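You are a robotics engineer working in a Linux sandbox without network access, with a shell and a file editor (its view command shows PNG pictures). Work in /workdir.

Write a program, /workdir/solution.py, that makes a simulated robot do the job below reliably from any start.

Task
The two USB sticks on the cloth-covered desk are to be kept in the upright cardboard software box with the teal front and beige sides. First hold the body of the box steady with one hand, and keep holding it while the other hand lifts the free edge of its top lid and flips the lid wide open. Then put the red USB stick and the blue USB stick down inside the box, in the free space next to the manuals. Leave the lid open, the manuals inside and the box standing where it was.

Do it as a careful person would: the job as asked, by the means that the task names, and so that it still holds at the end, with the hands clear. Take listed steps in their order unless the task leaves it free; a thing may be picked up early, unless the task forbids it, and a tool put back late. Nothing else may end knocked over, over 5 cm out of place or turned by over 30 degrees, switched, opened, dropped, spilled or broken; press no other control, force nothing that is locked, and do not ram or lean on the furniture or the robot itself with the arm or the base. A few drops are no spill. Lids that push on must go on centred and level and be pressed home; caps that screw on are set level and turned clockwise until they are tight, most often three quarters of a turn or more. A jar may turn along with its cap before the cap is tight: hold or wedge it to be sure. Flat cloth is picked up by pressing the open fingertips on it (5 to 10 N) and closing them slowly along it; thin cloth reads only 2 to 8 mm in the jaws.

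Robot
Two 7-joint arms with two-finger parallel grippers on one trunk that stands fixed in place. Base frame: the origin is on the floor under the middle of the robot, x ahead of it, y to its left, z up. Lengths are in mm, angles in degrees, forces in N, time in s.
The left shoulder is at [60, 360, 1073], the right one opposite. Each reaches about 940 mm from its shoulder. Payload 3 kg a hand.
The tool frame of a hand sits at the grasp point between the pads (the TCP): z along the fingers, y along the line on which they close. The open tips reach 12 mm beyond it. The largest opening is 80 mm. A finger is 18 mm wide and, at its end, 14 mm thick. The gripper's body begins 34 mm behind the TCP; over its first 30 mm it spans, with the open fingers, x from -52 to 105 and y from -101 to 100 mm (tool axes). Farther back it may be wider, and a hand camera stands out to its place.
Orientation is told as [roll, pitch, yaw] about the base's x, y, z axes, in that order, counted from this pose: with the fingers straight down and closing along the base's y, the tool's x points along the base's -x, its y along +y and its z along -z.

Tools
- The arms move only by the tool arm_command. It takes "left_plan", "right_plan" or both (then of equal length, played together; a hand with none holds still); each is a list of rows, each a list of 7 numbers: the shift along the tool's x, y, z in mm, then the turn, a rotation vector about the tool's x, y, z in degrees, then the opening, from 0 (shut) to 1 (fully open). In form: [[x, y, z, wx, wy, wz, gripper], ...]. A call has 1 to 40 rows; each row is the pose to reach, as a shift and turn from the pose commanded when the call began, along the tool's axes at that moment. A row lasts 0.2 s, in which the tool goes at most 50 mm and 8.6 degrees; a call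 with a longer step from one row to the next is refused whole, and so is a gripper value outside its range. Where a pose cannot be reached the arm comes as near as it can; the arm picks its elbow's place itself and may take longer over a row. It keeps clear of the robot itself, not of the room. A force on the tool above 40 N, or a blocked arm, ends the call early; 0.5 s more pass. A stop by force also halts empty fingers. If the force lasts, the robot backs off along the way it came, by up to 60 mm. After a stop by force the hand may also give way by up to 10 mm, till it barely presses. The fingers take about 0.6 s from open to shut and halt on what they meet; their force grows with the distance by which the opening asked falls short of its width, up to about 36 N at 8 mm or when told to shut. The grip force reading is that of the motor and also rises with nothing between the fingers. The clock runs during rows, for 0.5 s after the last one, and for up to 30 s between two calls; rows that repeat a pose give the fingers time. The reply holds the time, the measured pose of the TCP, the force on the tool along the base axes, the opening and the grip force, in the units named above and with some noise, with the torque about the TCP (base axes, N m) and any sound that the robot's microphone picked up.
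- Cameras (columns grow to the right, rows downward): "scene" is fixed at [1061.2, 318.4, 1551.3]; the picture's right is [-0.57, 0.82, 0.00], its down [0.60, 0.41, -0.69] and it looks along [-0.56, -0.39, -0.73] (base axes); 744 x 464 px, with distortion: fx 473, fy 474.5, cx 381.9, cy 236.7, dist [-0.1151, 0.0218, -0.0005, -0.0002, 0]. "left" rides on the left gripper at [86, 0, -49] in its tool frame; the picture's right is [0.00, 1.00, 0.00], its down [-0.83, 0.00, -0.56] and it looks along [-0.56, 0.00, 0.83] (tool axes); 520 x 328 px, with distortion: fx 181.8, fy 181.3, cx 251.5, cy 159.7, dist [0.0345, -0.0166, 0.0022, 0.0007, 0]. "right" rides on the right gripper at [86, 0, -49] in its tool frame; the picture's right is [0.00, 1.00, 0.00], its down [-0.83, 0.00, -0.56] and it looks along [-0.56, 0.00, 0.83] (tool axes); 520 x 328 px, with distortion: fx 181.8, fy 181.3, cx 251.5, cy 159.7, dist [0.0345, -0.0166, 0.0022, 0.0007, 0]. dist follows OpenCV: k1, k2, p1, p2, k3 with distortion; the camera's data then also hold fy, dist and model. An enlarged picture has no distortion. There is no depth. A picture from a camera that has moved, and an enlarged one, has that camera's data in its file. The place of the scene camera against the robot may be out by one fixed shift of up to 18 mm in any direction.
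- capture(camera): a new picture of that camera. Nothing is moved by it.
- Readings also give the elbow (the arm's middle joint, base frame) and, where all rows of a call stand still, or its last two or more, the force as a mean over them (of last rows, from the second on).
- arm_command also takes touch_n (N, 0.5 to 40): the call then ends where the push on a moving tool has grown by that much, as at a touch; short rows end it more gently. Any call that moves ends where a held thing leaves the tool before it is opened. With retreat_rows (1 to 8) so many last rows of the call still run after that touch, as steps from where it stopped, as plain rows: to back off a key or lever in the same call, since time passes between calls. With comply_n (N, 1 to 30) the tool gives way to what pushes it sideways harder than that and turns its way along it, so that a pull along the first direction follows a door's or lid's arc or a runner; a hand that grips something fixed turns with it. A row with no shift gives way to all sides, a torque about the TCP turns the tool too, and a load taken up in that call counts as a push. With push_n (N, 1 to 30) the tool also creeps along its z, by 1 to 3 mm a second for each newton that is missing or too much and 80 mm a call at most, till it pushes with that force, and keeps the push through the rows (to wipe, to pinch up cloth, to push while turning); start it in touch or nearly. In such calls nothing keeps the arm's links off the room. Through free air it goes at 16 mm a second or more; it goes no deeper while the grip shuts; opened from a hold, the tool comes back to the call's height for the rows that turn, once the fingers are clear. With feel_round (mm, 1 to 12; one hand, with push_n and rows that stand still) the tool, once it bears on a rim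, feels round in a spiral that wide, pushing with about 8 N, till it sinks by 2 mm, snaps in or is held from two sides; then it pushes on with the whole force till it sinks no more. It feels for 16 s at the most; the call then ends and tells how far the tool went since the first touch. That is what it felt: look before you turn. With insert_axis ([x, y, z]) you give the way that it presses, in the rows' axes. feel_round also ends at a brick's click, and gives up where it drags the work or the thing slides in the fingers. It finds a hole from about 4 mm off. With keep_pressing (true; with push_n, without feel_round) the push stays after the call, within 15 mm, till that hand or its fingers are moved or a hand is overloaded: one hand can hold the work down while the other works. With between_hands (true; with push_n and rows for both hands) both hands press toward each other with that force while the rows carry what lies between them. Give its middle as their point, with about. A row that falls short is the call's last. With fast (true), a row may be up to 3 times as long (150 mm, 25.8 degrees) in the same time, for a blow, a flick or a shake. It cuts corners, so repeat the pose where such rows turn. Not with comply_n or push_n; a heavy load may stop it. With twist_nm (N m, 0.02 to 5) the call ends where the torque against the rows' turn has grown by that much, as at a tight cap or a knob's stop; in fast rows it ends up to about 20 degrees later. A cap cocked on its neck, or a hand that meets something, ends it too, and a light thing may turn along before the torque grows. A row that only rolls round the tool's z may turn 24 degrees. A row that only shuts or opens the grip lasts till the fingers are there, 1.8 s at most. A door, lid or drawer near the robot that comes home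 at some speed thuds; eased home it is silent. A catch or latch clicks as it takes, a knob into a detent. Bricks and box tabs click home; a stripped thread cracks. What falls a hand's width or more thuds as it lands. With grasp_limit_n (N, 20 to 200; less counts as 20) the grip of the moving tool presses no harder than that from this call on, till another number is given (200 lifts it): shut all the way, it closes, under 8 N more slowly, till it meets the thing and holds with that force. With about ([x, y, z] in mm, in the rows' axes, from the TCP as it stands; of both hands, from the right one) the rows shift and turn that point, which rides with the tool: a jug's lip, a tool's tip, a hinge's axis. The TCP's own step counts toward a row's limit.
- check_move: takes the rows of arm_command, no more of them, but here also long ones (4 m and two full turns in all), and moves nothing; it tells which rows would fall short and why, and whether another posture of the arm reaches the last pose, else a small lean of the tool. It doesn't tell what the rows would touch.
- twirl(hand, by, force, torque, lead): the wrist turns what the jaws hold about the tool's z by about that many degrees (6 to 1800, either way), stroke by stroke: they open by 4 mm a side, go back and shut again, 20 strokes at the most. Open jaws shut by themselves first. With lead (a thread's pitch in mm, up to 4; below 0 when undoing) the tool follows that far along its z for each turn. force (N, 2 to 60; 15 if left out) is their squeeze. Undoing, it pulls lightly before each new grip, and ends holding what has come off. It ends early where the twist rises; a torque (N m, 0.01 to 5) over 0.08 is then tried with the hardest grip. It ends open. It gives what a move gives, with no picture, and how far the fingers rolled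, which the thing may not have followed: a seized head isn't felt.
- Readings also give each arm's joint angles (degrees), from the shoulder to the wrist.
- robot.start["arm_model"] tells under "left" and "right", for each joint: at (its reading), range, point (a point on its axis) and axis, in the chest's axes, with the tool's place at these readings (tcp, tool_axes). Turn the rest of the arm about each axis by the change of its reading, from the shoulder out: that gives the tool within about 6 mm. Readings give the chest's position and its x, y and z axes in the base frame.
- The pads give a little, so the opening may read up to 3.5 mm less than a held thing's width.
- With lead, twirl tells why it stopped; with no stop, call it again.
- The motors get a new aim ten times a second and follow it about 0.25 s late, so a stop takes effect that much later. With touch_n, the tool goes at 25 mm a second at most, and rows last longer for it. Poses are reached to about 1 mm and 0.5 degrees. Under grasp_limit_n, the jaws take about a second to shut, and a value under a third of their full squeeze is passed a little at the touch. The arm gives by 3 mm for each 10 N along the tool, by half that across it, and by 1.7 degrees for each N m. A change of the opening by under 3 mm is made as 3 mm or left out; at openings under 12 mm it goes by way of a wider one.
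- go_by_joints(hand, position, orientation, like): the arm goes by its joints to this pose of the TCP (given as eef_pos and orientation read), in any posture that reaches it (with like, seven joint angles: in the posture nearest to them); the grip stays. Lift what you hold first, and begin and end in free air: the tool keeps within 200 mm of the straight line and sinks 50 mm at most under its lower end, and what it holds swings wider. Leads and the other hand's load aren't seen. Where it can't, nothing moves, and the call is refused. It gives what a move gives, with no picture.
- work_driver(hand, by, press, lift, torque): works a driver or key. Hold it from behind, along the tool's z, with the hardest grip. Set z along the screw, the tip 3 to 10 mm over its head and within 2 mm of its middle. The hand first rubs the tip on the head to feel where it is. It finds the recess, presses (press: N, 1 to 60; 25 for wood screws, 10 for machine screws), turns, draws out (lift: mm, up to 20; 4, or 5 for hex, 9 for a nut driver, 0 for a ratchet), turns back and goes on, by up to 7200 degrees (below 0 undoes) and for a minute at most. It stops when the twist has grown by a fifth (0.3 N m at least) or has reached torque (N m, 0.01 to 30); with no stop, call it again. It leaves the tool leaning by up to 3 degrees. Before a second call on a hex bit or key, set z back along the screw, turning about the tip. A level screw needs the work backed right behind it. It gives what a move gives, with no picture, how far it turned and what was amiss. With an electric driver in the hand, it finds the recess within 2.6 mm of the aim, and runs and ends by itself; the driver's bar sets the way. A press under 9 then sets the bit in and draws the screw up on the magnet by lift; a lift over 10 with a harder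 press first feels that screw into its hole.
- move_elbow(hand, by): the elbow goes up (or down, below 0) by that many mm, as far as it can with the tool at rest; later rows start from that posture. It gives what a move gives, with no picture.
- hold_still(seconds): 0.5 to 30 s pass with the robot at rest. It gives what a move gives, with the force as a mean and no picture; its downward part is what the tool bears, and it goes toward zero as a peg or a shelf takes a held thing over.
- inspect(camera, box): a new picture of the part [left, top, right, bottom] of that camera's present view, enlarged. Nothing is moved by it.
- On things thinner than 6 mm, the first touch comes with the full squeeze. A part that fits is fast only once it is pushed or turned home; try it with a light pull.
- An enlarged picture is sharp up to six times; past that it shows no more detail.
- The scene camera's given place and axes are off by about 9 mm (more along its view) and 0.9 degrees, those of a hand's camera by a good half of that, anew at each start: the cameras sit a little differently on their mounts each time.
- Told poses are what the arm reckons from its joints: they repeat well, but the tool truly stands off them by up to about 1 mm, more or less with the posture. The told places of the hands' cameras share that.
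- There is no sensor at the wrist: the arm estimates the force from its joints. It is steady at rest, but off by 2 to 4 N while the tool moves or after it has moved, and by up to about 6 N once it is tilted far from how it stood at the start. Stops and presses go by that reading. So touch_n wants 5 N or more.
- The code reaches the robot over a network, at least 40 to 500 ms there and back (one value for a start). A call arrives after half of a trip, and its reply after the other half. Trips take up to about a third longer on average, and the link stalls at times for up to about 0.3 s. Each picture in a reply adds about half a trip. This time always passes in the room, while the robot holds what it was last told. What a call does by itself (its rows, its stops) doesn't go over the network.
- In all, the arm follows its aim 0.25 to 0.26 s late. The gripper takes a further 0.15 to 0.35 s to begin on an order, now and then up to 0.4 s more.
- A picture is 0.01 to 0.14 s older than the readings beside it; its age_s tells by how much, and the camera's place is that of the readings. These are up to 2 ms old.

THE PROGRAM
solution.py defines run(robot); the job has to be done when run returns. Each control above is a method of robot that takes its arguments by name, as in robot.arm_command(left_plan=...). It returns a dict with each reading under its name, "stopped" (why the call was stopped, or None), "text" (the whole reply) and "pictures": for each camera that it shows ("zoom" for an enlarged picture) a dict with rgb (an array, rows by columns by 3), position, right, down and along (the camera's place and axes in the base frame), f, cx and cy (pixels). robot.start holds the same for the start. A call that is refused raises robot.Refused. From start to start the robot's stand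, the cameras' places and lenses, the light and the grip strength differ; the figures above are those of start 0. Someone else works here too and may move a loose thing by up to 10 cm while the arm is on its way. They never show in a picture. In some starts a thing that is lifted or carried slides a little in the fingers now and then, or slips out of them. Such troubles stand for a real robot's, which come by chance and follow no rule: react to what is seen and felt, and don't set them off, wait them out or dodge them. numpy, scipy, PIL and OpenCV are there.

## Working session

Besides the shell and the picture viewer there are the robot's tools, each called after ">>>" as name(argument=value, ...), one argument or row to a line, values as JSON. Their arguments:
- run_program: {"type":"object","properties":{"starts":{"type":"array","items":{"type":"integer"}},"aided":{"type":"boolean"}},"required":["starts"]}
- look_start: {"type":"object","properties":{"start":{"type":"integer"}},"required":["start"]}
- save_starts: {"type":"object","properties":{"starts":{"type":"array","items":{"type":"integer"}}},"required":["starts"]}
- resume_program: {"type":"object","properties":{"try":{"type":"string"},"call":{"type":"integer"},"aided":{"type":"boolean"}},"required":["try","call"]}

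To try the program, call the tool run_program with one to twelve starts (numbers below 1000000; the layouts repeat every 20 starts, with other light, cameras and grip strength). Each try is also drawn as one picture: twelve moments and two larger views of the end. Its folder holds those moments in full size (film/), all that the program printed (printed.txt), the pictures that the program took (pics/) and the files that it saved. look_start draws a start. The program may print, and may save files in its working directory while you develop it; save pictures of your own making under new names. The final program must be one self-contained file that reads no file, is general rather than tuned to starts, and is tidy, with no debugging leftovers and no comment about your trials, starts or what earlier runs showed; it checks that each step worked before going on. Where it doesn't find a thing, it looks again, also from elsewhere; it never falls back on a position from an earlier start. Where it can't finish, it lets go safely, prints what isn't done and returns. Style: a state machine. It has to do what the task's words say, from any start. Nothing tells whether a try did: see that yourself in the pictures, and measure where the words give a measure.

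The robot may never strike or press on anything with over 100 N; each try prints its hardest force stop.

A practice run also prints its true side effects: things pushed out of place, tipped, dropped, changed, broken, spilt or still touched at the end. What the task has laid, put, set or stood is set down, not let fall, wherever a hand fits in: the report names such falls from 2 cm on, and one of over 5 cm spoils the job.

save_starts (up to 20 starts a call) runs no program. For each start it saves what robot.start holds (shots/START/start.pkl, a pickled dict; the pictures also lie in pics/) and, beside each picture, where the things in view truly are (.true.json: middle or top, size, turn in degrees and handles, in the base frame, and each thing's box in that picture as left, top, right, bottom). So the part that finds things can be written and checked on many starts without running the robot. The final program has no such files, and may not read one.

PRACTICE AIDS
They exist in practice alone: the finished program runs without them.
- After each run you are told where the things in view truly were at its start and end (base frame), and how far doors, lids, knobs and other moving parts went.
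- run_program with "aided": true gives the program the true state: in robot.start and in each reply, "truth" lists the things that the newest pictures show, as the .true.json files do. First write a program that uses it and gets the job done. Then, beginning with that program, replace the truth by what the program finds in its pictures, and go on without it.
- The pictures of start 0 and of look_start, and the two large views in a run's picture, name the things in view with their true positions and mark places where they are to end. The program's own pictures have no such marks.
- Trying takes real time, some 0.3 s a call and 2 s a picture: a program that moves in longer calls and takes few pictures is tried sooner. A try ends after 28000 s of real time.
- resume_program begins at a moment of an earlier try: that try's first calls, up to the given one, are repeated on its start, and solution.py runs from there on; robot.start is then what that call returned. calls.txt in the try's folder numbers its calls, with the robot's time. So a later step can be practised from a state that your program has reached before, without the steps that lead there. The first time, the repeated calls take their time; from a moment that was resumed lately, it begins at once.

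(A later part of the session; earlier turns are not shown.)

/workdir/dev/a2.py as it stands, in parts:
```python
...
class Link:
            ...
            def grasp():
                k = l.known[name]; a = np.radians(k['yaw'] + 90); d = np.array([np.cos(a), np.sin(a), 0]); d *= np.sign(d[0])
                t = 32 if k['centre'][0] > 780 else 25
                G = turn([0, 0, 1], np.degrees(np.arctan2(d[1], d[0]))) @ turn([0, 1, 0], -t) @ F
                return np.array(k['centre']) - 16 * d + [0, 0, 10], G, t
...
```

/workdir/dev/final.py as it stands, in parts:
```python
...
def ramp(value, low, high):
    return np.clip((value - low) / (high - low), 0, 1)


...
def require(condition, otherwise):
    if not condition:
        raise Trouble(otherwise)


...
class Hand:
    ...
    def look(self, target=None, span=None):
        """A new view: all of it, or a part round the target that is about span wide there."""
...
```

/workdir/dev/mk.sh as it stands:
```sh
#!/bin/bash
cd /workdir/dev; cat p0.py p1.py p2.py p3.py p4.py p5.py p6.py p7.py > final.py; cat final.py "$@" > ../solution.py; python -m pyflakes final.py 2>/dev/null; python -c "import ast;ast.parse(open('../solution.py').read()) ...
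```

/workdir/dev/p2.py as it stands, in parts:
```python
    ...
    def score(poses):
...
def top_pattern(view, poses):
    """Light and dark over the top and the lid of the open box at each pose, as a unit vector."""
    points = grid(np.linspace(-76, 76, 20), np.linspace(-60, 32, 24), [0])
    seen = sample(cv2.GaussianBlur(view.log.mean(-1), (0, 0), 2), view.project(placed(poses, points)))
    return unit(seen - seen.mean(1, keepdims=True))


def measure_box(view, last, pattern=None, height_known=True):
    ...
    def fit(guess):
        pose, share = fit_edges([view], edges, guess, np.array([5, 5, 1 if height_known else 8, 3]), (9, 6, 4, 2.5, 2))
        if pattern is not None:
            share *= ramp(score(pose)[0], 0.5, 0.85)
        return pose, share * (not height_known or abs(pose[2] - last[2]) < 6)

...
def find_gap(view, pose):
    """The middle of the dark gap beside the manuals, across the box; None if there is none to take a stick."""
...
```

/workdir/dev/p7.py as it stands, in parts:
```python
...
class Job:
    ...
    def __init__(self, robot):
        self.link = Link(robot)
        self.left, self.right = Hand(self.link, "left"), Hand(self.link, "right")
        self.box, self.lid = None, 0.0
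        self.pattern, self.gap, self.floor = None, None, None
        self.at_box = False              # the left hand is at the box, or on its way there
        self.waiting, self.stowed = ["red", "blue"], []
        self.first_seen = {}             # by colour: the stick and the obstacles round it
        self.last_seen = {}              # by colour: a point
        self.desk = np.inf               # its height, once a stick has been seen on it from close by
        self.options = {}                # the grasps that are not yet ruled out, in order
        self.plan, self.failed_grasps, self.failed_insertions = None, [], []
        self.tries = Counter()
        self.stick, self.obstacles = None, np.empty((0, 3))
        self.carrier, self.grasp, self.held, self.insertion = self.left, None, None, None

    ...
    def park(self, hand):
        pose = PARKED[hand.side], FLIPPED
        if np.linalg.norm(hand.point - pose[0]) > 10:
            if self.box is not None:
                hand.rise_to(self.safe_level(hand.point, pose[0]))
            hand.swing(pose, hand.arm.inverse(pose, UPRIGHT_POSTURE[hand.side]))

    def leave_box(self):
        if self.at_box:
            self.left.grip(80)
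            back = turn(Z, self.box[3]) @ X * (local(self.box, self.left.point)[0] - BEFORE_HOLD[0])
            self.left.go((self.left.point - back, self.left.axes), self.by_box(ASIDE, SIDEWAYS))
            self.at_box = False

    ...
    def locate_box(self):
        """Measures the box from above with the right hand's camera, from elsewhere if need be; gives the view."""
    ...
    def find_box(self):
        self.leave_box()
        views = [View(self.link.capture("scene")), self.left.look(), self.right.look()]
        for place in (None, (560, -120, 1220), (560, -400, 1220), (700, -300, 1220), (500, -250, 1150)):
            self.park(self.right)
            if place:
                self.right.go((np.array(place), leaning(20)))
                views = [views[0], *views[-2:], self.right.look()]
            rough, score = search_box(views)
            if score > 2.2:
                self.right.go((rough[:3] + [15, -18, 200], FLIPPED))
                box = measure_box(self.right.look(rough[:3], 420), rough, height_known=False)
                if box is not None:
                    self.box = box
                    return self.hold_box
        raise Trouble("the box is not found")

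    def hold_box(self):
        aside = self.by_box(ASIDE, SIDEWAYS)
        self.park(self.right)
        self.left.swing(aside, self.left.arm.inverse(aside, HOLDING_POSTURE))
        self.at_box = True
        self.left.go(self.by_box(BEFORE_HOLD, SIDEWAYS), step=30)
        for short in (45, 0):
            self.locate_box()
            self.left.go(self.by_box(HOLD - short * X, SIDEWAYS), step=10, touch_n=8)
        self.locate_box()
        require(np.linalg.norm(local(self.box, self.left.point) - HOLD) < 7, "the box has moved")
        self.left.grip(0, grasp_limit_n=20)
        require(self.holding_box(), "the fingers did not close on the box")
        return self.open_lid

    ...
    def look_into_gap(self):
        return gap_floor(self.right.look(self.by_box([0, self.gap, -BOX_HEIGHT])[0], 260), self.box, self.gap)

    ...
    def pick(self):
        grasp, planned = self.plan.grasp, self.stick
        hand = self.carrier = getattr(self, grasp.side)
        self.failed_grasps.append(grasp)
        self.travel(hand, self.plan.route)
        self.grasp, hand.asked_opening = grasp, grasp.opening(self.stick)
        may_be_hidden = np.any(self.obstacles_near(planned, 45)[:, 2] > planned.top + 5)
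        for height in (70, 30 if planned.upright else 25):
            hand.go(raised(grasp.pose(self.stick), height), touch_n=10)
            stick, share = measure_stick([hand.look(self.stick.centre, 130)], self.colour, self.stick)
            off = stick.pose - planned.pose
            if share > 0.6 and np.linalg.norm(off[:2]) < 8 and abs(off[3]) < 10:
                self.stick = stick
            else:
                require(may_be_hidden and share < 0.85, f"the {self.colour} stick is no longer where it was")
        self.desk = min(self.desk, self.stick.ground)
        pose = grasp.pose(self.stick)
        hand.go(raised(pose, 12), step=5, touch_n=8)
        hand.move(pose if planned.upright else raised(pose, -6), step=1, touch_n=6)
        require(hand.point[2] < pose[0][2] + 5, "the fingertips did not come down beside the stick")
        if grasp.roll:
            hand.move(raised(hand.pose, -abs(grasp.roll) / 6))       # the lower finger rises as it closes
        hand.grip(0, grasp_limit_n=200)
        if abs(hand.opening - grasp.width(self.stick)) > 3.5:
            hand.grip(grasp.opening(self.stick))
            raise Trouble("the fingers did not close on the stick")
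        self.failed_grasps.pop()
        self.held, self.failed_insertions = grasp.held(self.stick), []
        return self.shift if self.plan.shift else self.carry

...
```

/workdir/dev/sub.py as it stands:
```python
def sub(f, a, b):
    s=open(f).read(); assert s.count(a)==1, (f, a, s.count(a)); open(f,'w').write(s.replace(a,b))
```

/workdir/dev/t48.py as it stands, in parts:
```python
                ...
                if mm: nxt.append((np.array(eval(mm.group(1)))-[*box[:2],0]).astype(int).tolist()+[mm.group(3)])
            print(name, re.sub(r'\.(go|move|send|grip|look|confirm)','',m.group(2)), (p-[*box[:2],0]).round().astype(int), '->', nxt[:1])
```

```bash
cd /workdir/dev; python - <<'E'
from sub import sub
sub('p2.py','''            share *= ramp(score(pose)[0], 0.5, 0.85)
''','''            share *= np.interp(score(pose)[0], [0, 0.1, 0.85], [0, 0.8, 1])
''')
sub('p7.py','''        self.leave_box()
        view = self.locate_box()
        gap = find_gap(view, self.box)
        require(gap is not None, "no free space is seen beside the manuals")
        self.pattern, self.gap = top_pattern(view, self.box)[0], gap
        self.floor = self.look_into_gap()
        return self.find_stick
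''','''        self.leave_box()
        self.survey_box()
        return self.find_stick

    def survey_box(self):
        """Measures the open box and the gap beside the manuals, and notes how they look."""
        view = self.locate_box()
        gap = find_gap(view, self.box)
        require(gap is not None, "no free space is seen beside the manuals")
        self.pattern, self.gap = top_pattern(view, self.box)[0], gap
        self.floor = self.look_into_gap()
''')
sub('p7.py','''            self.locate_box()
            self.park(self.right)
        far, near''','''            self.survey_box()
            self.park(self.right)
        require(self.carrying, "the stick has slipped out")
        far, near''')
sub('p7.py','''        self.desk = min(self.desk, self.stick.ground)
        pose = grasp.pose(self.stick)
''','''        pose = grasp.pose(self.stick)
''')
sub('p7.py','''        require(hand.point[2] < pose[0][2] + 5, "the fingertips did not come down beside the stick")
''','''        short = hand.point[2] - pose[0][2]
        require(short < (9 if planned.attitude == "on edge" else 5), "the fingertips did not come down beside the stick")
        self.desk = min(self.desk, self.stick.ground + short)
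''')
sub('p7.py','# its height, once a stick has been seen on it from close by','# its height, once the fingertips have felt it')
E
./mk.sh wrap.py; dev=1; grep -h "shift\|PLAN" ../runs/025_start116/log.txt | sed -E 's/\.(go|move|send|grip|look|confirm)//g; s/Stick\(pose=//; s/ +/ /g; s/ e \[[^]]*\]//' | cut -c1-120 | head -20
```

```text
1520 final.py
 PLAN array([809.8, -1. , 756.5, 0. ]), attitude='flat') Grasp(side='left', quarter=0, tilt=28, skew=8, roll=0, behind=1
 PLAN array([832. , -88.4, 755.1, 6.7]), attitude='flat') Grasp(side='right', quarter=0, tilt=20, skew=-16, roll=0, behi
t=183.9 shift ar r [800. -1.1 799.5] [ 0 20 164] F [ 0 0 -1] o 18.2 
t=185.8 shift ar r [799.6 -1.1 773.7] [ 0 20 164] F [-1 0 -1] o 18.2 
t=188.8 shift.set_down ar r [800. -1.1 764.5] [ 0 20 164] F [ 0 0 -2] o 18.2 STOP stopped in row 10 (right hand): the fo
t=191.7 shift.set_down ar r [800.1 -1.1 764.5] [ 0 20 164] F [ 0 0 -2] o 35.1 
t=193.4 shift.set_down ar r [799.3 -1.4 793.7] [ 0 20 164] F [0 0 0] o 35.1 
 PLAN array([811.8, -4.6, 752.4, -17.1]), attitude='flat') Grasp(side='left', quarter=0, tilt=28, skew=0, roll=0, behind
 PLAN array([796.6, -12.1, 757.4, -10.3]), attitude='flat') Grasp(side='left', quarter=0, tilt=35, skew=-16, roll=0, beh
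 PLAN array([742.9, -58.1, 760.2, 35.7]), attitude='flat') Grasp(side='left', quarter=3, tilt=40, skew=0, roll=0, behind
t=368.8 shift ar l [810. 9.8 777.8] [ 0 40 90] F [-2 -1 -4] o 53.3 
t=372.2 shift.set_down ar l [810. 9.7 765.7] [ 0 40 90] F [-3 -2 -2] o 53.3 STOP stopped in row 12 (left hand): the forc
t=375.1 shift.set_down ar l [809.9 9.5 765.7] [ 0 40 90] F [-3 -2 -2] o 80.0 
t=376.9 shift.set_down ar l [809.8 9.4 794.7] [ 0 40 90] F [-1 -1 -3] o 80.0 
 PLAN array([804.3, -0.9, 757.3, 0.5]), attitude='flat') Grasp(side='left', quarter=0, tilt=28, skew=8, roll=0, behind=1
 PLAN array([804. , -2.7, 756.4, 13.1]), attitude='flat') Grasp(side='left', quarter=0, tilt=28, skew=0, roll=0, behind=
 PLAN array([569.9, 179.1, 754.2, 0.1]), attitude='flat') Grasp(side='left', quarter=0, tilt=28, skew=0, roll=0, behind=
 PLAN array([626.5, -36.8, 758.2, -77.5]), attitude='flat') Grasp(side='left', quarter=0, tilt=28, skew=0, roll=0, behin
```

>>> run_program(
  starts=[120,121,122,123,124,125,126,127],
)

```text
start 120: the program ran to its end; ended at 224 s after 130 calls; force stops 0; side effects: none; picture: runs/026_start120/film.png
truly, at the start (base frame, mm): software box middle [700.0, -239.0, 868.0], turned 180.0 degrees; software box lid middle [700.0, -239.0, 937.0], turned to -0.0 degrees (shut 0.0, open 170.0); usb stick middle [865.0, 0.0, 755.0], turned -90.0 degrees; usb stick middle [625.0, 180.0, 755.0], turned -90.0 degrees
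truly, at the end (base frame, mm): software box middle [700.0, -241.0, 868.0], turned -179.0 degrees; software box lid middle [701.0, -297.0, 946.0], turned to 163.1 degrees (shut 0.0, open 170.0); usb stick middle [738.0, -260.0, 813.0], turned -141.0 degrees; usb stick middle [674.0, -259.0, 831.0], turned 0.0 degrees; right mouse button middle [713.0, 44.0, 774.0], slid to -0.0 (shut 0.0, open 1.0); computer mouse middle [677.0, 55.0, 770.0], turned -84.0 degrees; left mouse button middle [710.0, 74.0, 774.0], slid to -0.0 (shut 0.0, open 1.0); manual middle [700.0, -224.0, 867.0], turned -179.0 degrees; mouse mat middle [663.0, 32.0, 751.0], turned -90.0 degrees; manual middle [700.0, -241.0, 867.0], turned -179.0 degrees; handbook cover middle [711.0, -220.0, 799.0], turned to -0.0 degrees (shut 0.0, open 175.0); handbook middle [710.0, -220.0, 787.0], turned -91.0 degrees; course book cover middle [710.0, -221.0, 775.0], turned to -0.0 degrees (shut 0.0, open 175.0); course book middle [710.0, -221.0, 762.0], turned -91.0 degrees; mouse cord middle [844.0, 109.0, 753.0]; keypad enter key middle [695.0, 247.0, 759.0], slid to -0.0 (shut 0.0, open 2.0)
truly, parts that move: software box lid turns from 0 (shut) to 170 (open) degrees: -0 at the start, -0 to 163.1 on the way, 163.1 at the end; handbook cover turns from 0 (shut) to 175 (open) degrees: -0 at the start, -0 to -0 on the way, -0 at the end; right mouse button slides from 0 (shut) to 1 (open) mm: -0 at the start, -0 to -0 on the way, -0 at the end; scroll wheel turns from 0 (shut) to 360 (open) degrees: -0 at the start, -0 to -0 on the way, -0 at the end; left mouse button slides from 0 (shut) to 1 (open) mm: -0 at the start, -0 to -0 on the way, -0 at the end; keypad enter key slides from 0 (shut) to 2 (open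) mm: -0 at the start, -0 to -0 on the way, -0 at the end; keypad dot key slides from 0 (shut) to 2 (open) mm: -0 at the start, -0 to -0 on the way, -0 at the end; keypad plus key slides from 0 (shut) to 2 (open) mm: -0 at the start, -0 to -0 on the way, -0 at the end
plan [859.   2. 755.   0.] flat left 0 28 -8 0 10 
plan [618. 182. 755.   0.] flat left 0 28 0 0 10 
Done: the lid is open and both sticks are in the box.
t 224.3

start 121: the program ran to its end; ended at 406 s after 221 calls; force stops 0; side effects: none; picture: runs/026_start121/film.png
truly, at the start (base frame, mm): software box middle [650.0, -289.0, 868.0], turned 180.0 degrees; software box lid middle [650.0, -289.0, 937.0], turned to -0.0 degrees (shut 0.0, open 170.0); usb stick middle [815.0, -50.0, 755.0], turned -90.0 degrees; usb stick middle [575.0, 130.0, 755.0], turned -90.0 degrees
truly, at the end (base frame, mm): software box middle [650.0, -290.0, 868.0], turned -180.0 degrees; software box lid middle [650.0, -346.0, 946.0], turned to 163.6 degrees (shut 0.0, open 170.0); usb stick middle [675.0, -306.0, 831.0], turned 0.0 degrees; usb stick middle [626.0, -310.0, 831.0], turned 1.0 degrees; right mouse button middle [661.0, -6.0, 774.0], slid to -0.0 (shut 0.0, open 1.0); computer mouse middle [624.0, 6.0, 770.0], turned -85.0 degrees; left mouse button middle [658.0, 24.0, 774.0], slid to -0.0 (shut 0.0, open 1.0); manual middle [650.0, -273.0, 867.0], turned -180.0 degrees; mouse mat middle [610.0, -17.0, 751.0], turned -91.0 degrees; manual middle [650.0, -290.0, 867.0], turned -180.0 degrees; handbook cover middle [661.0, -270.0, 799.0], turned to -0.0 degrees (shut 0.0, open 175.0); handbook middle [660.0, -270.0, 787.0], turned -91.0 degrees; course book cover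 middle [660.0, -271.0, 775.0], turned to -0.0 degrees (shut 0.0, open 175.0); course book middle [660.0, -271.0, 762.0], turned -91.0 degrees; mouse cord middle [793.0, 58.0, 753.0]; keypad enter key middle [645.0, 197.0, 759.0], slid to -0.0 (shut 0.0, open 2.0)
truly, parts that move: software box lid turns from 0 (shut) to 170 (open) degrees: -0 at the start, -0 to 163.6 on the way, 163.6 at the end; handbook cover turns from 0 (shut) to 175 (open) degrees: -0 at the start, -0 to -0 on the way, -0 at the end; lid release key slides from 0 (shut) to 2 (open) mm: -0 at the start, -0 to -0 on the way, -0 at the end; right mouse button slides from 0 (shut) to 1 (open) mm: -0 at the start, -0 to -0 on the way, -0 at the end; left mouse button slides from 0 (shut) to 1 (open) mm: -0 at the start, -0 to -0 on the way, -0 at the end; keypad enter key slides from 0 (shut) to 2 (open) mm: -0 at the start, -0 to -0 on the way, -0 at the end; keypad dot key slides from 0 (shut) to 2 (open) mm: -0 at the start, -0 to -0 on the way, -0 at the end; keypad plus key slides from 0 (shut) to 2 (open) mm: -0 at the start, -0 to -0 on the way, -0 at the end
plan [808. -50. 756.  -0.] flat left 0 28 8 0 10 
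pick: the red stick is no longer where it was
plan [ 791. -102.  755.   -1.] flat left 3 40 16 0 2 [808. -50. 755.  -0.]
pick: the fingers did not close on the stick
plan [ 792. -105.  754.  -13.] flat left 0 20 -8 -10 10 [808. -50. 754.  -0.]
plan [808. -53. 753.  -7.] flat left 0 28 0 0 10 
plan [568. 130. 754.  -0.] flat left 0 28 0 0 10 
Done: the lid is open and both sticks are in the box.
t 406.1

start 122: the program ran to its end; ended at 265 s after 159 calls; force stops 0; side effects: none; picture: runs/026_start122/film.png
truly, at the start (base frame, mm): software box middle [650.0, -239.0, 868.0], turned 180.0 degrees; software box lid middle [650.0, -239.0, 937.0], turned to -0.0 degrees (shut 0.0, open 170.0); usb stick middle [815.0, 0.0, 755.0], turned -90.0 degrees; usb stick middle [575.0, 180.0, 755.0], turned -90.0 degrees; computer mouse middle [627.0, 55.0, 770.0], turned -84.0 degrees
truly, at the end (base frame, mm): software box middle [650.0, -239.0, 868.0], turned 180.0 degrees; software box lid middle [650.0, -296.0, 946.0], turned to 163.2 degrees (shut 0.0, open 170.0); usb stick middle [672.0, -255.0, 831.0], turned -1.0 degrees; usb stick middle [622.0, -255.0, 831.0], turned -1.0 degrees; right mouse button middle [663.0, 44.0, 774.0], slid to -0.0 (shut 0.0, open 1.0); computer mouse middle [627.0, 55.0, 770.0], turned -84.0 degrees; left mouse button middle [660.0, 74.0, 774.0], slid to -0.0 (shut 0.0, open 1.0); manual middle [650.0, -222.0, 867.0], turned 179.0 degrees; mouse mat middle [613.0, 32.0, 751.0], turned -90.0 degrees; manual middle [650.0, -239.0, 867.0], turned 179.0 degrees; handbook cover middle [661.0, -220.0, 799.0], turned to -0.0 degrees (shut 0.0, open 175.0); handbook middle [660.0, -220.0, 787.0],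 turned -91.0 degrees; course book cover middle [660.0, -221.0, 775.0], turned to -0.0 degrees (shut 0.0, open 175.0); course book middle [660.0, -221.0, 762.0], turned -91.0 degrees; mouse cord middle [794.0, 108.0, 753.0]; keypad enter key middle [645.0, 247.0, 759.0], slid to -0.0 (shut 0.0, open 2.0)
truly, parts that move: software box lid turns from 0 (shut) to 170 (open) degrees: -0 at the start, -0 to 163.2 on the way, 163.2 at the end; handbook cover turns from 0 (shut) to 175 (open) degrees: -0 at the start, -0 to -0 on the way, -0 at the end; right mouse button slides from 0 (shut) to 1 (open) mm: -0 at the start, -0 to -0 on the way, -0 at the end; left mouse button slides from 0 (shut) to 1 (open) mm: -0 at the start, -0 to -0 on the way, -0 at the end; keypad enter key slides from 0 (shut) to 2 (open) mm: -0 at the start, -0 to -0 on the way, -0 at the end; keypad dot key slides from 0 (shut) to 2 (open) mm: -0 at the start, -0 to -0 on the way, -0 at the end; keypad plus key slides from 0 (shut) to 2 (open) mm: -0 at the start, -0 to -0 on the way, -0 at the end; keypad three key slides from 0 (shut) to 2 (open) mm: -0 at the start, -0 to -0 on the way, -0 at the end
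plan [810.  -0. 756.   0.] flat left 0 28 16 0 10 
plan [570. 180. 755.   0.] flat left 0 28 0 0 10 
pick: the blue stick is no longer where it was
plan [576. 274. 755.  10.] flat left 0 28 0 0 10 
Done: the lid is open and both sticks are in the box.
t 265.0

start 123: the program ran to its end; ended at 233 s after 130 calls; force stops 0; side effects: none; picture: runs/026_start123/film.png
truly, at the start (base frame, mm): software box middle [700.0, -239.0, 868.0], turned 180.0 degrees; software box lid middle [700.0, -239.0, 937.0], turned to -0.0 degrees (shut 0.0, open 170.0); usb stick middle [865.0, 0.0, 755.0], turned -90.0 degrees; usb stick middle [625.0, 180.0, 755.0], turned -90.0 degrees
truly, at the end (base frame, mm): software box middle [700.0, -240.0, 868.0], turned -180.0 degrees; software box lid middle [700.0, -297.0, 945.0], turned to 165.1 degrees (shut 0.0, open 170.0); usb stick middle [742.0, -257.0, 829.0], turned 1.0 degrees; usb stick middle [674.0, -257.0, 831.0], turned 0.0 degrees; right mouse button middle [713.0, 44.0, 774.0], slid to -0.0 (shut 0.0, open 1.0); computer mouse middle [677.0, 55.0, 770.0], turned -84.0 degrees; left mouse button middle [710.0, 74.0, 774.0], slid to -0.0 (shut 0.0, open 1.0); manual middle [700.0, -223.0, 867.0], turned -180.0 degrees; mouse mat middle [663.0, 32.0, 751.0], turned -90.0 degrees; manual middle [700.0, -240.0, 867.0], turned -180.0 degrees; handbook cover middle [711.0, -220.0, 799.0], turned to -0.0 degrees (shut 0.0, open 175.0); handbook middle [710.0, -220.0, 787.0], turned -91.0 degrees; course book cover middle [710.0, -221.0, 775.0], turned to -0.0 degrees (shut 0.0, open 175.0); course book middle [710.0, -221.0, 762.0], turned -91.0 degrees; mouse cord middle [844.0, 108.0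, 753.0]; keypad enter key middle [695.0, 247.0, 759.0], slid to -0.0 (shut 0.0, open 2.0)
truly, parts that move: software box lid turns from 0 (shut) to 170 (open) degrees: -0 at the start, -0 to 165.1 on the way, 165.1 at the end; handbook cover turns from 0 (shut) to 175 (open) degrees: -0 at the start, -0 to -0 on the way, -0 at the end; course book cover turns from 0 (shut) to 175 (open) degrees: -0 at the start, -0 to -0 on the way, -0 at the end; right mouse button slides from 0 (shut) to 1 (open) mm: -0 at the start, -0 to -0 on the way, -0 at the end; left mouse button slides from 0 (shut) to 1 (open) mm: -0 at the start, -0 to -0 on the way, -0 at the end; keypad enter key slides from 0 (shut) to 2 (open) mm: -0 at the start, -0 to -0 on the way, -0 at the end; keypad dot key slides from 0 (shut) to 2 (open) mm: -0 at the start, -0 to -0 on the way, -0 at the end; keypad plus key slides from 0 (shut) to 2 (open) mm: -0 at the start, -0 to -0 on the way, -0 at the end
plan [858.  -0. 756.  -0.] flat left 0 28 -16 0 10 
plan [618. 180. 756.   0.] flat left 0 28 0 0 10 
Done: the lid is open and both sticks are in the box.
t 232.9

start 124: the program ran to its end; ended at 266 s after 160 calls; force stops 0; side effects: none; picture: runs/026_start124/film.png
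truly, at the start (base frame, mm): software box middle [650.0, -289.0, 868.0], turned 180.0 degrees; software box lid middle [650.0, -289.0, 937.0], turned to -0.0 degrees (shut 0.0, open 170.0); usb stick middle [815.0, -50.0, 755.0], turned -90.0 degrees; usb stick middle [575.0, 130.0, 755.0], turned -90.0 degrees
truly, at the end (base frame, mm): software box middle [650.0, -290.0, 868.0], turned -179.0 degrees; software box lid middle [651.0, -348.0, 944.0], turned to 166.0 degrees (shut 0.0, open 170.0); usb stick middle [675.0, -307.0, 831.0], turned 1.0 degrees; usb stick middle [626.0, -310.0, 831.0], turned 0.0 degrees; right mouse button middle [663.0, -6.0, 774.0], slid to -0.0 (shut 0.0, open 1.0); computer mouse middle [627.0, 5.0, 770.0], turned -84.0 degrees; left mouse button middle [660.0, 24.0, 774.0], slid to -0.0 (shut 0.0, open 1.0); manual middle [650.0, -274.0, 867.0], turned -179.0 degrees; mouse mat middle [613.0, -18.0, 751.0], turned -90.0 degrees; manual middle [650.0, -291.0, 867.0], turned -179.0 degrees; handbook cover middle [661.0, -270.0, 799.0], turned to -0.0 degrees (shut 0.0, open 175.0); handbook middle [660.0, -270.0, 787.0], turned -91.0 degrees; course book cover middle [660.0, -271.0, 775.0], turned to -0.0 degrees (shut 0.0, open 175.0); course book middle [660.0, -271.0, 762.0], turned -91.0 degrees; mouse cord middle [794.0, 58.0, 753.0]; keypad enter key middle [645.0, 197.0, 759.0], slid to -0.0 (shut 0.0, open 2.0)
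truly, parts that move: software box lid turns from 0 (shut) to 170 (open) degrees: -0 at the start, -0 to 166 on the way, 166 at the end; handbook cover turns from 0 (shut) to 175 (open) degrees: -0 at the start, -0 to -0 on the way, -0 at the end; course book cover turns from 0 (shut) to 175 (open) degrees: -0 at the start, -0 to -0 on the way, -0 at the end; right mouse button slides from 0 (shut) to 1 (open) mm: -0 at the start, -0 to -0 on the way, -0 at the end; scroll wheel turns from 0 (shut) to 360 (open) degrees: -0 at the start, -0 to -0 on the way, -0 at the end; left mouse button slides from 0 (shut) to 1 (open) mm: -0 at the start, -0 to -0 on the way, -0 at the end; keypad enter key slides from 0 (shut) to 2 (open) mm: -0 at the start, -0 to -0 on the way, -0 at the end; keypad dot key slides from 0 (shut) to 2 (open) mm: -0 at the start, -0 to -0 on the way, -0 at the end
plan [807. -50. 755.   0.] flat left 0 28 8 0 10 
carry: stopped in row 6 (left hand): the held thing left the tool; the commanded pose is now the measured one
plan [800. -51. 754.   5.] flat left 0 28 8 0 10 
plan [568. 130. 754.  -0.] flat left 0 28 0 0 10 
Done: the lid is open and both sticks are in the box.
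t 265.9

start 125: the program ran to its end; ended at 239 s after 130 calls; force stops 0; side effects: none; picture: runs/026_start125/film.png
truly, at the start (base frame, mm): software box middle [650.0, -239.0, 868.0], turned 180.0 degrees; software box lid middle [650.0, -239.0, 937.0], turned to -0.0 degrees (shut 0.0, open 170.0); usb stick middle [815.0, 0.0, 755.0], turned -90.0 degrees; usb stick middle [575.0, 180.0, 755.0], turned -90.0 degrees; handbook cover middle [661.0, -220.0, 799.0], turned to -0.0 degrees (shut 0.0, open 175.0); handbook middle [660.0, -220.0, 787.0], turned -91.0 degrees
truly, at the end (base frame, mm): software box middle [650.0, -238.0, 868.0], turned 179.0 degrees; software box lid middle [649.0, -295.0, 946.0], turned to 162.6 degrees (shut 0.0, open 170.0); usb stick middle [673.0, -251.0, 831.0], turned -1.0 degrees; usb stick middle [623.0, -251.0, 831.0], turned -1.0 degrees; right mouse button middle [663.0, 44.0, 774.0], slid to -0.0 (shut 0.0, open 1.0); computer mouse middle [627.0, 55.0, 770.0], turned -84.0 degrees; left mouse button middle [660.0, 74.0, 774.0], slid to -0.0 (shut 0.0, open 1.0); mouse mat middle [613.0, 32.0, 751.0], turned -90.0 degrees; manual middle [650.0, -222.0, 867.0], turned 179.0 degrees; manual middle [650.0, -238.0, 867.0], turned 179.0 degrees; handbook cover middle [661.0, -220.0, 799.0], turned to -0.0 degrees (shut 0.0, open 175.0); handbook middle [660.0, -220.0, 787.0], turned -91.0 degrees; course book cover middle [660.0, -221.0, 775.0], turned to -0.0 degrees (shut 0.0, open 175.0); course book middle [660.0, -221.0, 762.0], turned -91.0 degrees; mouse cord middle [794.0, 108.0, 753.0]; keypad enter key middle [645.0, 247.0, 759.0], slid to -0.0 (shut 0.0, open 2.0)
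truly, parts that move: software box lid turns from 0 (shut) to 170 (open) degrees: -0 at the start, -0 to 162.6 on the way, 162.6 at the end; handbook cover turns from 0 (shut) to 175 (open) degrees: -0 at the start, -0 to -0 on the way, -0 at the end; right mouse button slides from 0 (shut) to 1 (open) mm: -0 at the start, -0 to -0 on the way, -0 at the end; scroll wheel turns from 0 (shut) to 360 (open) degrees: -0 at the start, -0 to -0 on the way, -0 at the end; left mouse button slides from 0 (shut) to 1 (open) mm: -0 at the start, -0 to -0 on the way, -0 at the end; keypad enter key slides from 0 (shut) to 2 (open) mm: -0 at the start, -0 to -0 on the way, -0 at the end; keypad dot key slides from 0 (shut) to 2 (open) mm: -0 at the start, -0 to -0 on the way, -0 at the end; keypad plus key slides from 0 (shut) to 2 (open) mm: -0 at the start, -0 to -0 on the way, -0 at the end
plan [809.  -0. 755.   0.] flat left 0 28 8 0 10 
plan [570. 179. 755.   0.] flat left 0 28 0 0 10 
Done: the lid is open and both sticks are in the box.
t 238.4

start 126: the program ran to its end; ended at 241 s after 130 calls; force stops 0; side effects: none; picture: runs/026_start126/film.png
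truly, at the start (base frame, mm): software box middle [700.0, -239.0, 868.0], turned 180.0 degrees; software box lid middle [700.0, -239.0, 937.0], turned to -0.0 degrees (shut 0.0, open 170.0); usb stick middle [865.0, 0.0, 755.0], turned -90.0 degrees; usb stick middle [625.0, 180.0, 755.0], turned -90.0 degrees
truly, at the end (base frame, mm): software box middle [700.0, -239.0, 868.0], turned 180.0 degrees; software box lid middle [700.0, -296.0, 946.0], turned to 163.3 degrees (shut 0.0, open 170.0); usb stick middle [725.0, -256.0, 831.0], turned 0.0 degrees; usb stick middle [675.0, -254.0, 831.0], turned -1.0 degrees; right mouse button middle [713.0, 44.0, 774.0], slid to -0.0 (shut 0.0, open 1.0); computer mouse middle [677.0, 55.0, 770.0], turned -84.0 degrees; left mouse button middle [710.0, 74.0, 774.0], slid to -0.0 (shut 0.0, open 1.0); manual middle [700.0, -223.0, 867.0], turned 180.0 degrees; mouse mat middle [663.0, 32.0, 751.0], turned -90.0 degrees; manual middle [700.0, -239.0, 867.0], turned 179.0 degrees; handbook cover middle [711.0, -220.0, 799.0], turned to -0.0 degrees (shut 0.0, open 175.0); handbook middle [710.0, -220.0, 787.0], turned -91.0 degrees; course book cover middle [710.0, -221.0, 775.0], turned to -0.0 degrees (shut 0.0, open 175.0); course book middle [710.0, -221.0, 762.0], turned -91.0 degrees; mouse cord middle [844.0, 109.0, 753.0]; keypad enter key middle [695.0, 247.0, 759.0], slid to -0.0 (shut 0.0, open 2.0)
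truly, parts that move: software box lid turns from 0 (shut) to 170 (open) degrees: -0 at the start, -0 to 163.3 on the way, 163.3 at the end; handbook cover turns from 0 (shut) to 175 (open) degrees: -0 at the start, -0 to -0 on the way, -0 at the end; right mouse button slides from 0 (shut) to 1 (open) mm: -0 at the start, -0 to -0 on the way, -0 at the end; scroll wheel turns from 0 (shut) to 360 (open) degrees: -0 at the start, -0 to -0 on the way, -0 at the end; left mouse button slides from 0 (shut) to 1 (open) mm: -0 at the start, -0 to -0 on the way, -0 at the end; keypad enter key slides from 0 (shut) to 2 (open) mm: -0 at the start, -0 to -0 on the way, -0 at the end; keypad dot key slides from 0 (shut) to 2 (open) mm: -0 at the start, -0 to -0 on the way, -0 at the end; keypad plus key slides from 0 (shut) to 2 (open) mm: -0 at the start, -0 to -0 on the way, -0 at the end
plan [858.  -1. 755.   0.] flat left 0 28 -8 0 10 
plan [619. 179. 756.   0.] flat left 0 28 0 0 10 
Done: the lid is open and both sticks are in the box.
t 241.2

start 127: the program ran to its end; ended at 669 s after 378 calls; force stops 0; side effects: none; picture: runs/026_start127/film.png
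truly, at the start (base frame, mm): software box middle [650.0, -289.0, 868.0], turned 180.0 degrees; software box lid middle [650.0, -289.0, 937.0], turned to -0.0 degrees (shut 0.0, open 170.0); usb stick middle [815.0, -50.0, 755.0], turned -90.0 degrees; usb stick middle [575.0, 130.0, 755.0], turned -90.0 degrees
truly, at the end (base frame, mm): software box middle [652.0, -297.0, 868.0], turned 176.0 degrees; software box lid middle [648.0, -354.0, 945.0], turned to 164.7 degrees (shut 0.0, open 170.0); usb stick middle [675.0, -316.0, 831.0], turned 177.0 degrees; usb stick middle [625.0, -315.0, 831.0], turned 177.0 degrees; right mouse button middle [664.0, -6.0, 774.0], slid to -0.0 (shut 0.0, open 1.0); left mouse button middle [660.0, 24.0, 774.0], slid to -0.0 (shut 0.0, open 1.0); computer mouse middle [627.0, 5.0, 770.0], turned -84.0 degrees; manual middle [653.0, -281.0, 867.0], turned 176.0 degrees; mouse mat middle [613.0, -18.0, 751.0], turned -90.0 degrees; manual middle [652.0, -296.0, 867.0], turned 176.0 degrees; handbook cover middle [661.0, -269.0, 799.0], turned to -0.0 degrees (shut 0.0, open 175.0); handbook middle [660.0, -269.0, 787.0], turned -90.0 degrees; course book cover middle [660.0, -271.0, 775.0], turned to -0.0 degrees (shut 0.0, open 175.0); course book middle [659.0, -271.0, 762.0], turned -91.0 degrees; mouse cord middle [794.0, 58.0, 753.0]; keypad enter key middle [645.0, 197.0, 759.0], slid to -0.0 (shut 0.0, open 2.0)
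truly, parts that move: software box lid turns from 0 (shut) to 170 (open) degrees: -0 at the start, -0 to 164.7 on the way, 164.7 at the end; handbook cover turns from 0 (shut) to 175 (open) degrees: -0 at the start, -0 to -0 on the way, -0 at the end; right mouse button slides from 0 (shut) to 1 (open) mm: -0 at the start, -0 to -0 on the way, -0 at the end; scroll wheel turns from 0 (shut) to 360 (open) degrees: -0 at the start, -0 to -0 on the way, -0 at the end; left mouse button slides from 0 (shut) to 1 (open) mm: -0 at the start, -0 to -0 on the way, -0 at the end; keypad enter key slides from 0 (shut) to 2 (open) mm: -0 at the start, -0 to -0 on the way, -0 at the end; keypad dot key slides from 0 (shut) to 2 (open) mm: -0 at the start, -0 to -0 on the way, -0 at the end; keypad plus key slides from 0 (shut) to 2 (open) mm: -0 at the start, -0 to -0 on the way, -0 at the end
plan [807. -50. 754.   0.] flat left 0 28 8 0 10 
insert: stopped in row 8 (left hand): the held thing left the tool; the commanded pose is now the measured one
plan [ 670. -137.  776.   89.] flat left 2 28 0 0 10 
The red stick has slid in the fingers.
plan [ 669. -137.  778.   90.] flat left 2 28 0 0 10 
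The red stick has slid in the fingers.
plan [ 670. -136.  775.   90.] flat left 2 28 0 0 10 
The red stick has slid in the fingers.
plan [ 669. -136.  776.   89.] flat left 2 28 0 0 10 
The red stick has slid in the fingers.
plan [ 669. -133.  756.   87.] flat left 2 28 8 0 10 
plan [567. 130. 754.   0.] flat left 0 28 0 0 10 
insert: stopped in row 5 (left hand): the held thing left the tool; the commanded pose is now the measured one
plan [ 638. -111.  758.   86.] flat left 2 28 0 0 10 
insert: the stick has slipped out
plan [774. -32. 754.  54.] flat left 0 28 -16 0 10 
Done: the lid is open and both sticks are in the box.
t 669.1
```

```bash
cd /workdir; grep -E "TRUE|>>>|PLAN|STOP|measure_box|measure_held" runs/026_start127/log.txt | sed -E 's/\.(go|move|send|grip|look|confirm)//g; s/Stick\(pose=//; s/ +/ /g; s/ e \[[^]]*\]//; s/STOP stopped in/STOP/' | cut -c1-128 | sed -n '12,75p'
```

```text
t=110.2 insert ar l [ 675.6 -135.8 1003.1] [ 0 -62 -90] F [-1 1 0] o 0.0 STOP row 8 (left hand): the held thing left the tool; t
>>> insert: stopped in row 8 (left hand): the held thing left the tool; the commanded pose is now the measured one
 PLAN array([ 670.3, -136.9, 775.9, 89.3]), attitude='flat') Grasp(side='left', quarter=2, tilt=28, skew=0, roll=0, behind=10) [
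 measure_held (array([7.8, 0. , 8.2]), np.float64(161.0)) 2.0s
>>> The red stick has slid in the fingers.
t=173.7 put_back.set_down ar l [ 671.8 -125.9 783.8] [ 0 28 89] F [-1 0 2] o 17.9 STOP row 38 (left hand): the force on the tool
 PLAN array([ 669.5, -136.9, 778. , 89.7]), attitude='flat') Grasp(side='left', quarter=2, tilt=28, skew=0, roll=0, behind=10) [
 measure_held (array([ 8.6, -0. , 8.4]), np.float64(161.9)) 1.9s
>>> The red stick has slid in the fingers.
t=245.1 put_back.set_down ar l [ 671.8 -124.9 783.3] [ 0 28 89] F [-1 1 2] o 17.9 STOP row 38 (left hand): the force on the tool
 PLAN array([ 669.8, -136.3, 775.4, 89.5]), attitude='flat') Grasp(side='left', quarter=2, tilt=28, skew=0, roll=0, behind=10) [
 measure_held (array([ 8.1, -0.1, 8.7]), np.float64(162.4)) 1.9s
>>> The red stick has slid in the fingers.
t=316.1 put_back.set_down ar l [ 671.5 -124.9 783.8] [ 0 28 89] F [-1 2 1] o 17.9 STOP row 36 (left hand): the force on the tool
 PLAN array([ 669.4, -136.2, 776.4, 89.2]), attitude='flat') Grasp(side='left', quarter=2, tilt=28, skew=0, roll=0, behind=10) [
 measure_held (array([8.1, 0. , 9.4]), np.float64(163.5)) 1.7s
>>> The red stick has slid in the fingers.
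t=387.1 put_back.set_down ar l [ 671.6 -124.7 795.1] [ 0 28 89] F [0 2 0] o 17.9 STOP row 29 (left hand): the force on the tool 
 PLAN array([ 668.7, -133.3, 756.3, 87.2]), attitude='flat') Grasp(side='left', quarter=2, tilt=28, skew=8, roll=0, behind=10) [
t=440.7 pick ar l [ 671.7 -117.2 768.2] [ 0 28 94] F [0 1 2] o 35.0 STOP row 14 (left hand): the force on the tool changed by as
 measure_held (array([ 9.1, -0.1, 16.5]), np.float64(-152.0)) 0.1s
 measure_box [ 651.3 -297.7 935.1 -3.9] 0.5s
 measure_held (array([10.4, -0.2, 15.8]), np.float64(-151.9)) 0.1s
t=466.1 insert ar l [ 676.3 -307.3 973.8] [ 0 -62 -94] F [-2 0 2] o 17.9 STOP row 10 (left hand): the force on the tool changed 
 measure_held (array([10.4, -0.1, 15.9]), np.float64(-151.8)) 0.1s
 measure_box [ 651.4 -297.5 935.4 -3.9] 0.0s
 PLAN array([566.9, 129.9, 753.6, 0.2]), attitude='flat') Grasp(side='left', quarter=0, tilt=28, skew=0, roll=0, behind=10) [ 10
t=515.2 pick ar l [559.9 130. 765.3] [ 0 28 -180] F [0 0 0] o 35.0 STOP row 16 (left hand): the force on the tool changed by as 
 measure_held (array([ 2.2, -0. , 15. ]), np.float64(27.9)) 0.1s
 measure_box [ 651.5 -298.3 935.2 -4. ] 0.0s
t=529.8 insert ar l [ 642.7 -74.6 1000. ] [ 0 -62 -94] F [-2 1 0] o 0.0 STOP row 5 (left hand): the held thing left the tool; th
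>>> insert: stopped in row 5 (left hand): the held thing left the tool; the commanded pose is now the measured one
 PLAN array([ 637.6, -111. , 758.4, 85.5]), attitude='flat') Grasp(side='left', quarter=2, tilt=28, skew=0, roll=0, behind=10) [
t=572.7 pick ar l [639.8 -99.7 768.3] [ 0 28 87] F [-1 0 1] o 35.0 STOP row 16 (left hand): the force on the tool changed by as 
 measure_held (array([ 3.7, -0. , 15.2]), np.float64(-152.1)) 0.1s
t=583.3 carry.bring.travel go l [ 628.1 -60.9 1045.4] [ 0 -21 -30] F [ 0 1 -1] o 0.0 STOP stopped (left hand): the held thing le
 measure_box [ 651.3 -297.5 935.2 -3.9] 0.0s
>>> insert: the stick has slipped out
 PLAN array([774.2, -32.3, 754.1, 53.8]), attitude='flat') Grasp(side='left', quarter=0, tilt=28, skew=-16, roll=0, behind=10) [
t=636.9 pick ar l [769.9 -40.3 765.4] [ 0 28 -142] F [ 1 -2 0] o 35.0 STOP row 16 (left hand): the force on the tool changed by 
 measure_held (array([ 5.2, 0.1, 13.1]), np.float64(28.2)) 0.1s
 measure_box [ 651.4 -298.2 935.5 -4. ] 0.0s
 measure_held (array([ 5.1, -0.2, 13.3]), np.float64(28.2)) 0.1s
 measure_box [ 651.6 -297.3 934.7 -4.1] 0.0s
>>> Done: the lid is open and both sticks are in the box.
```

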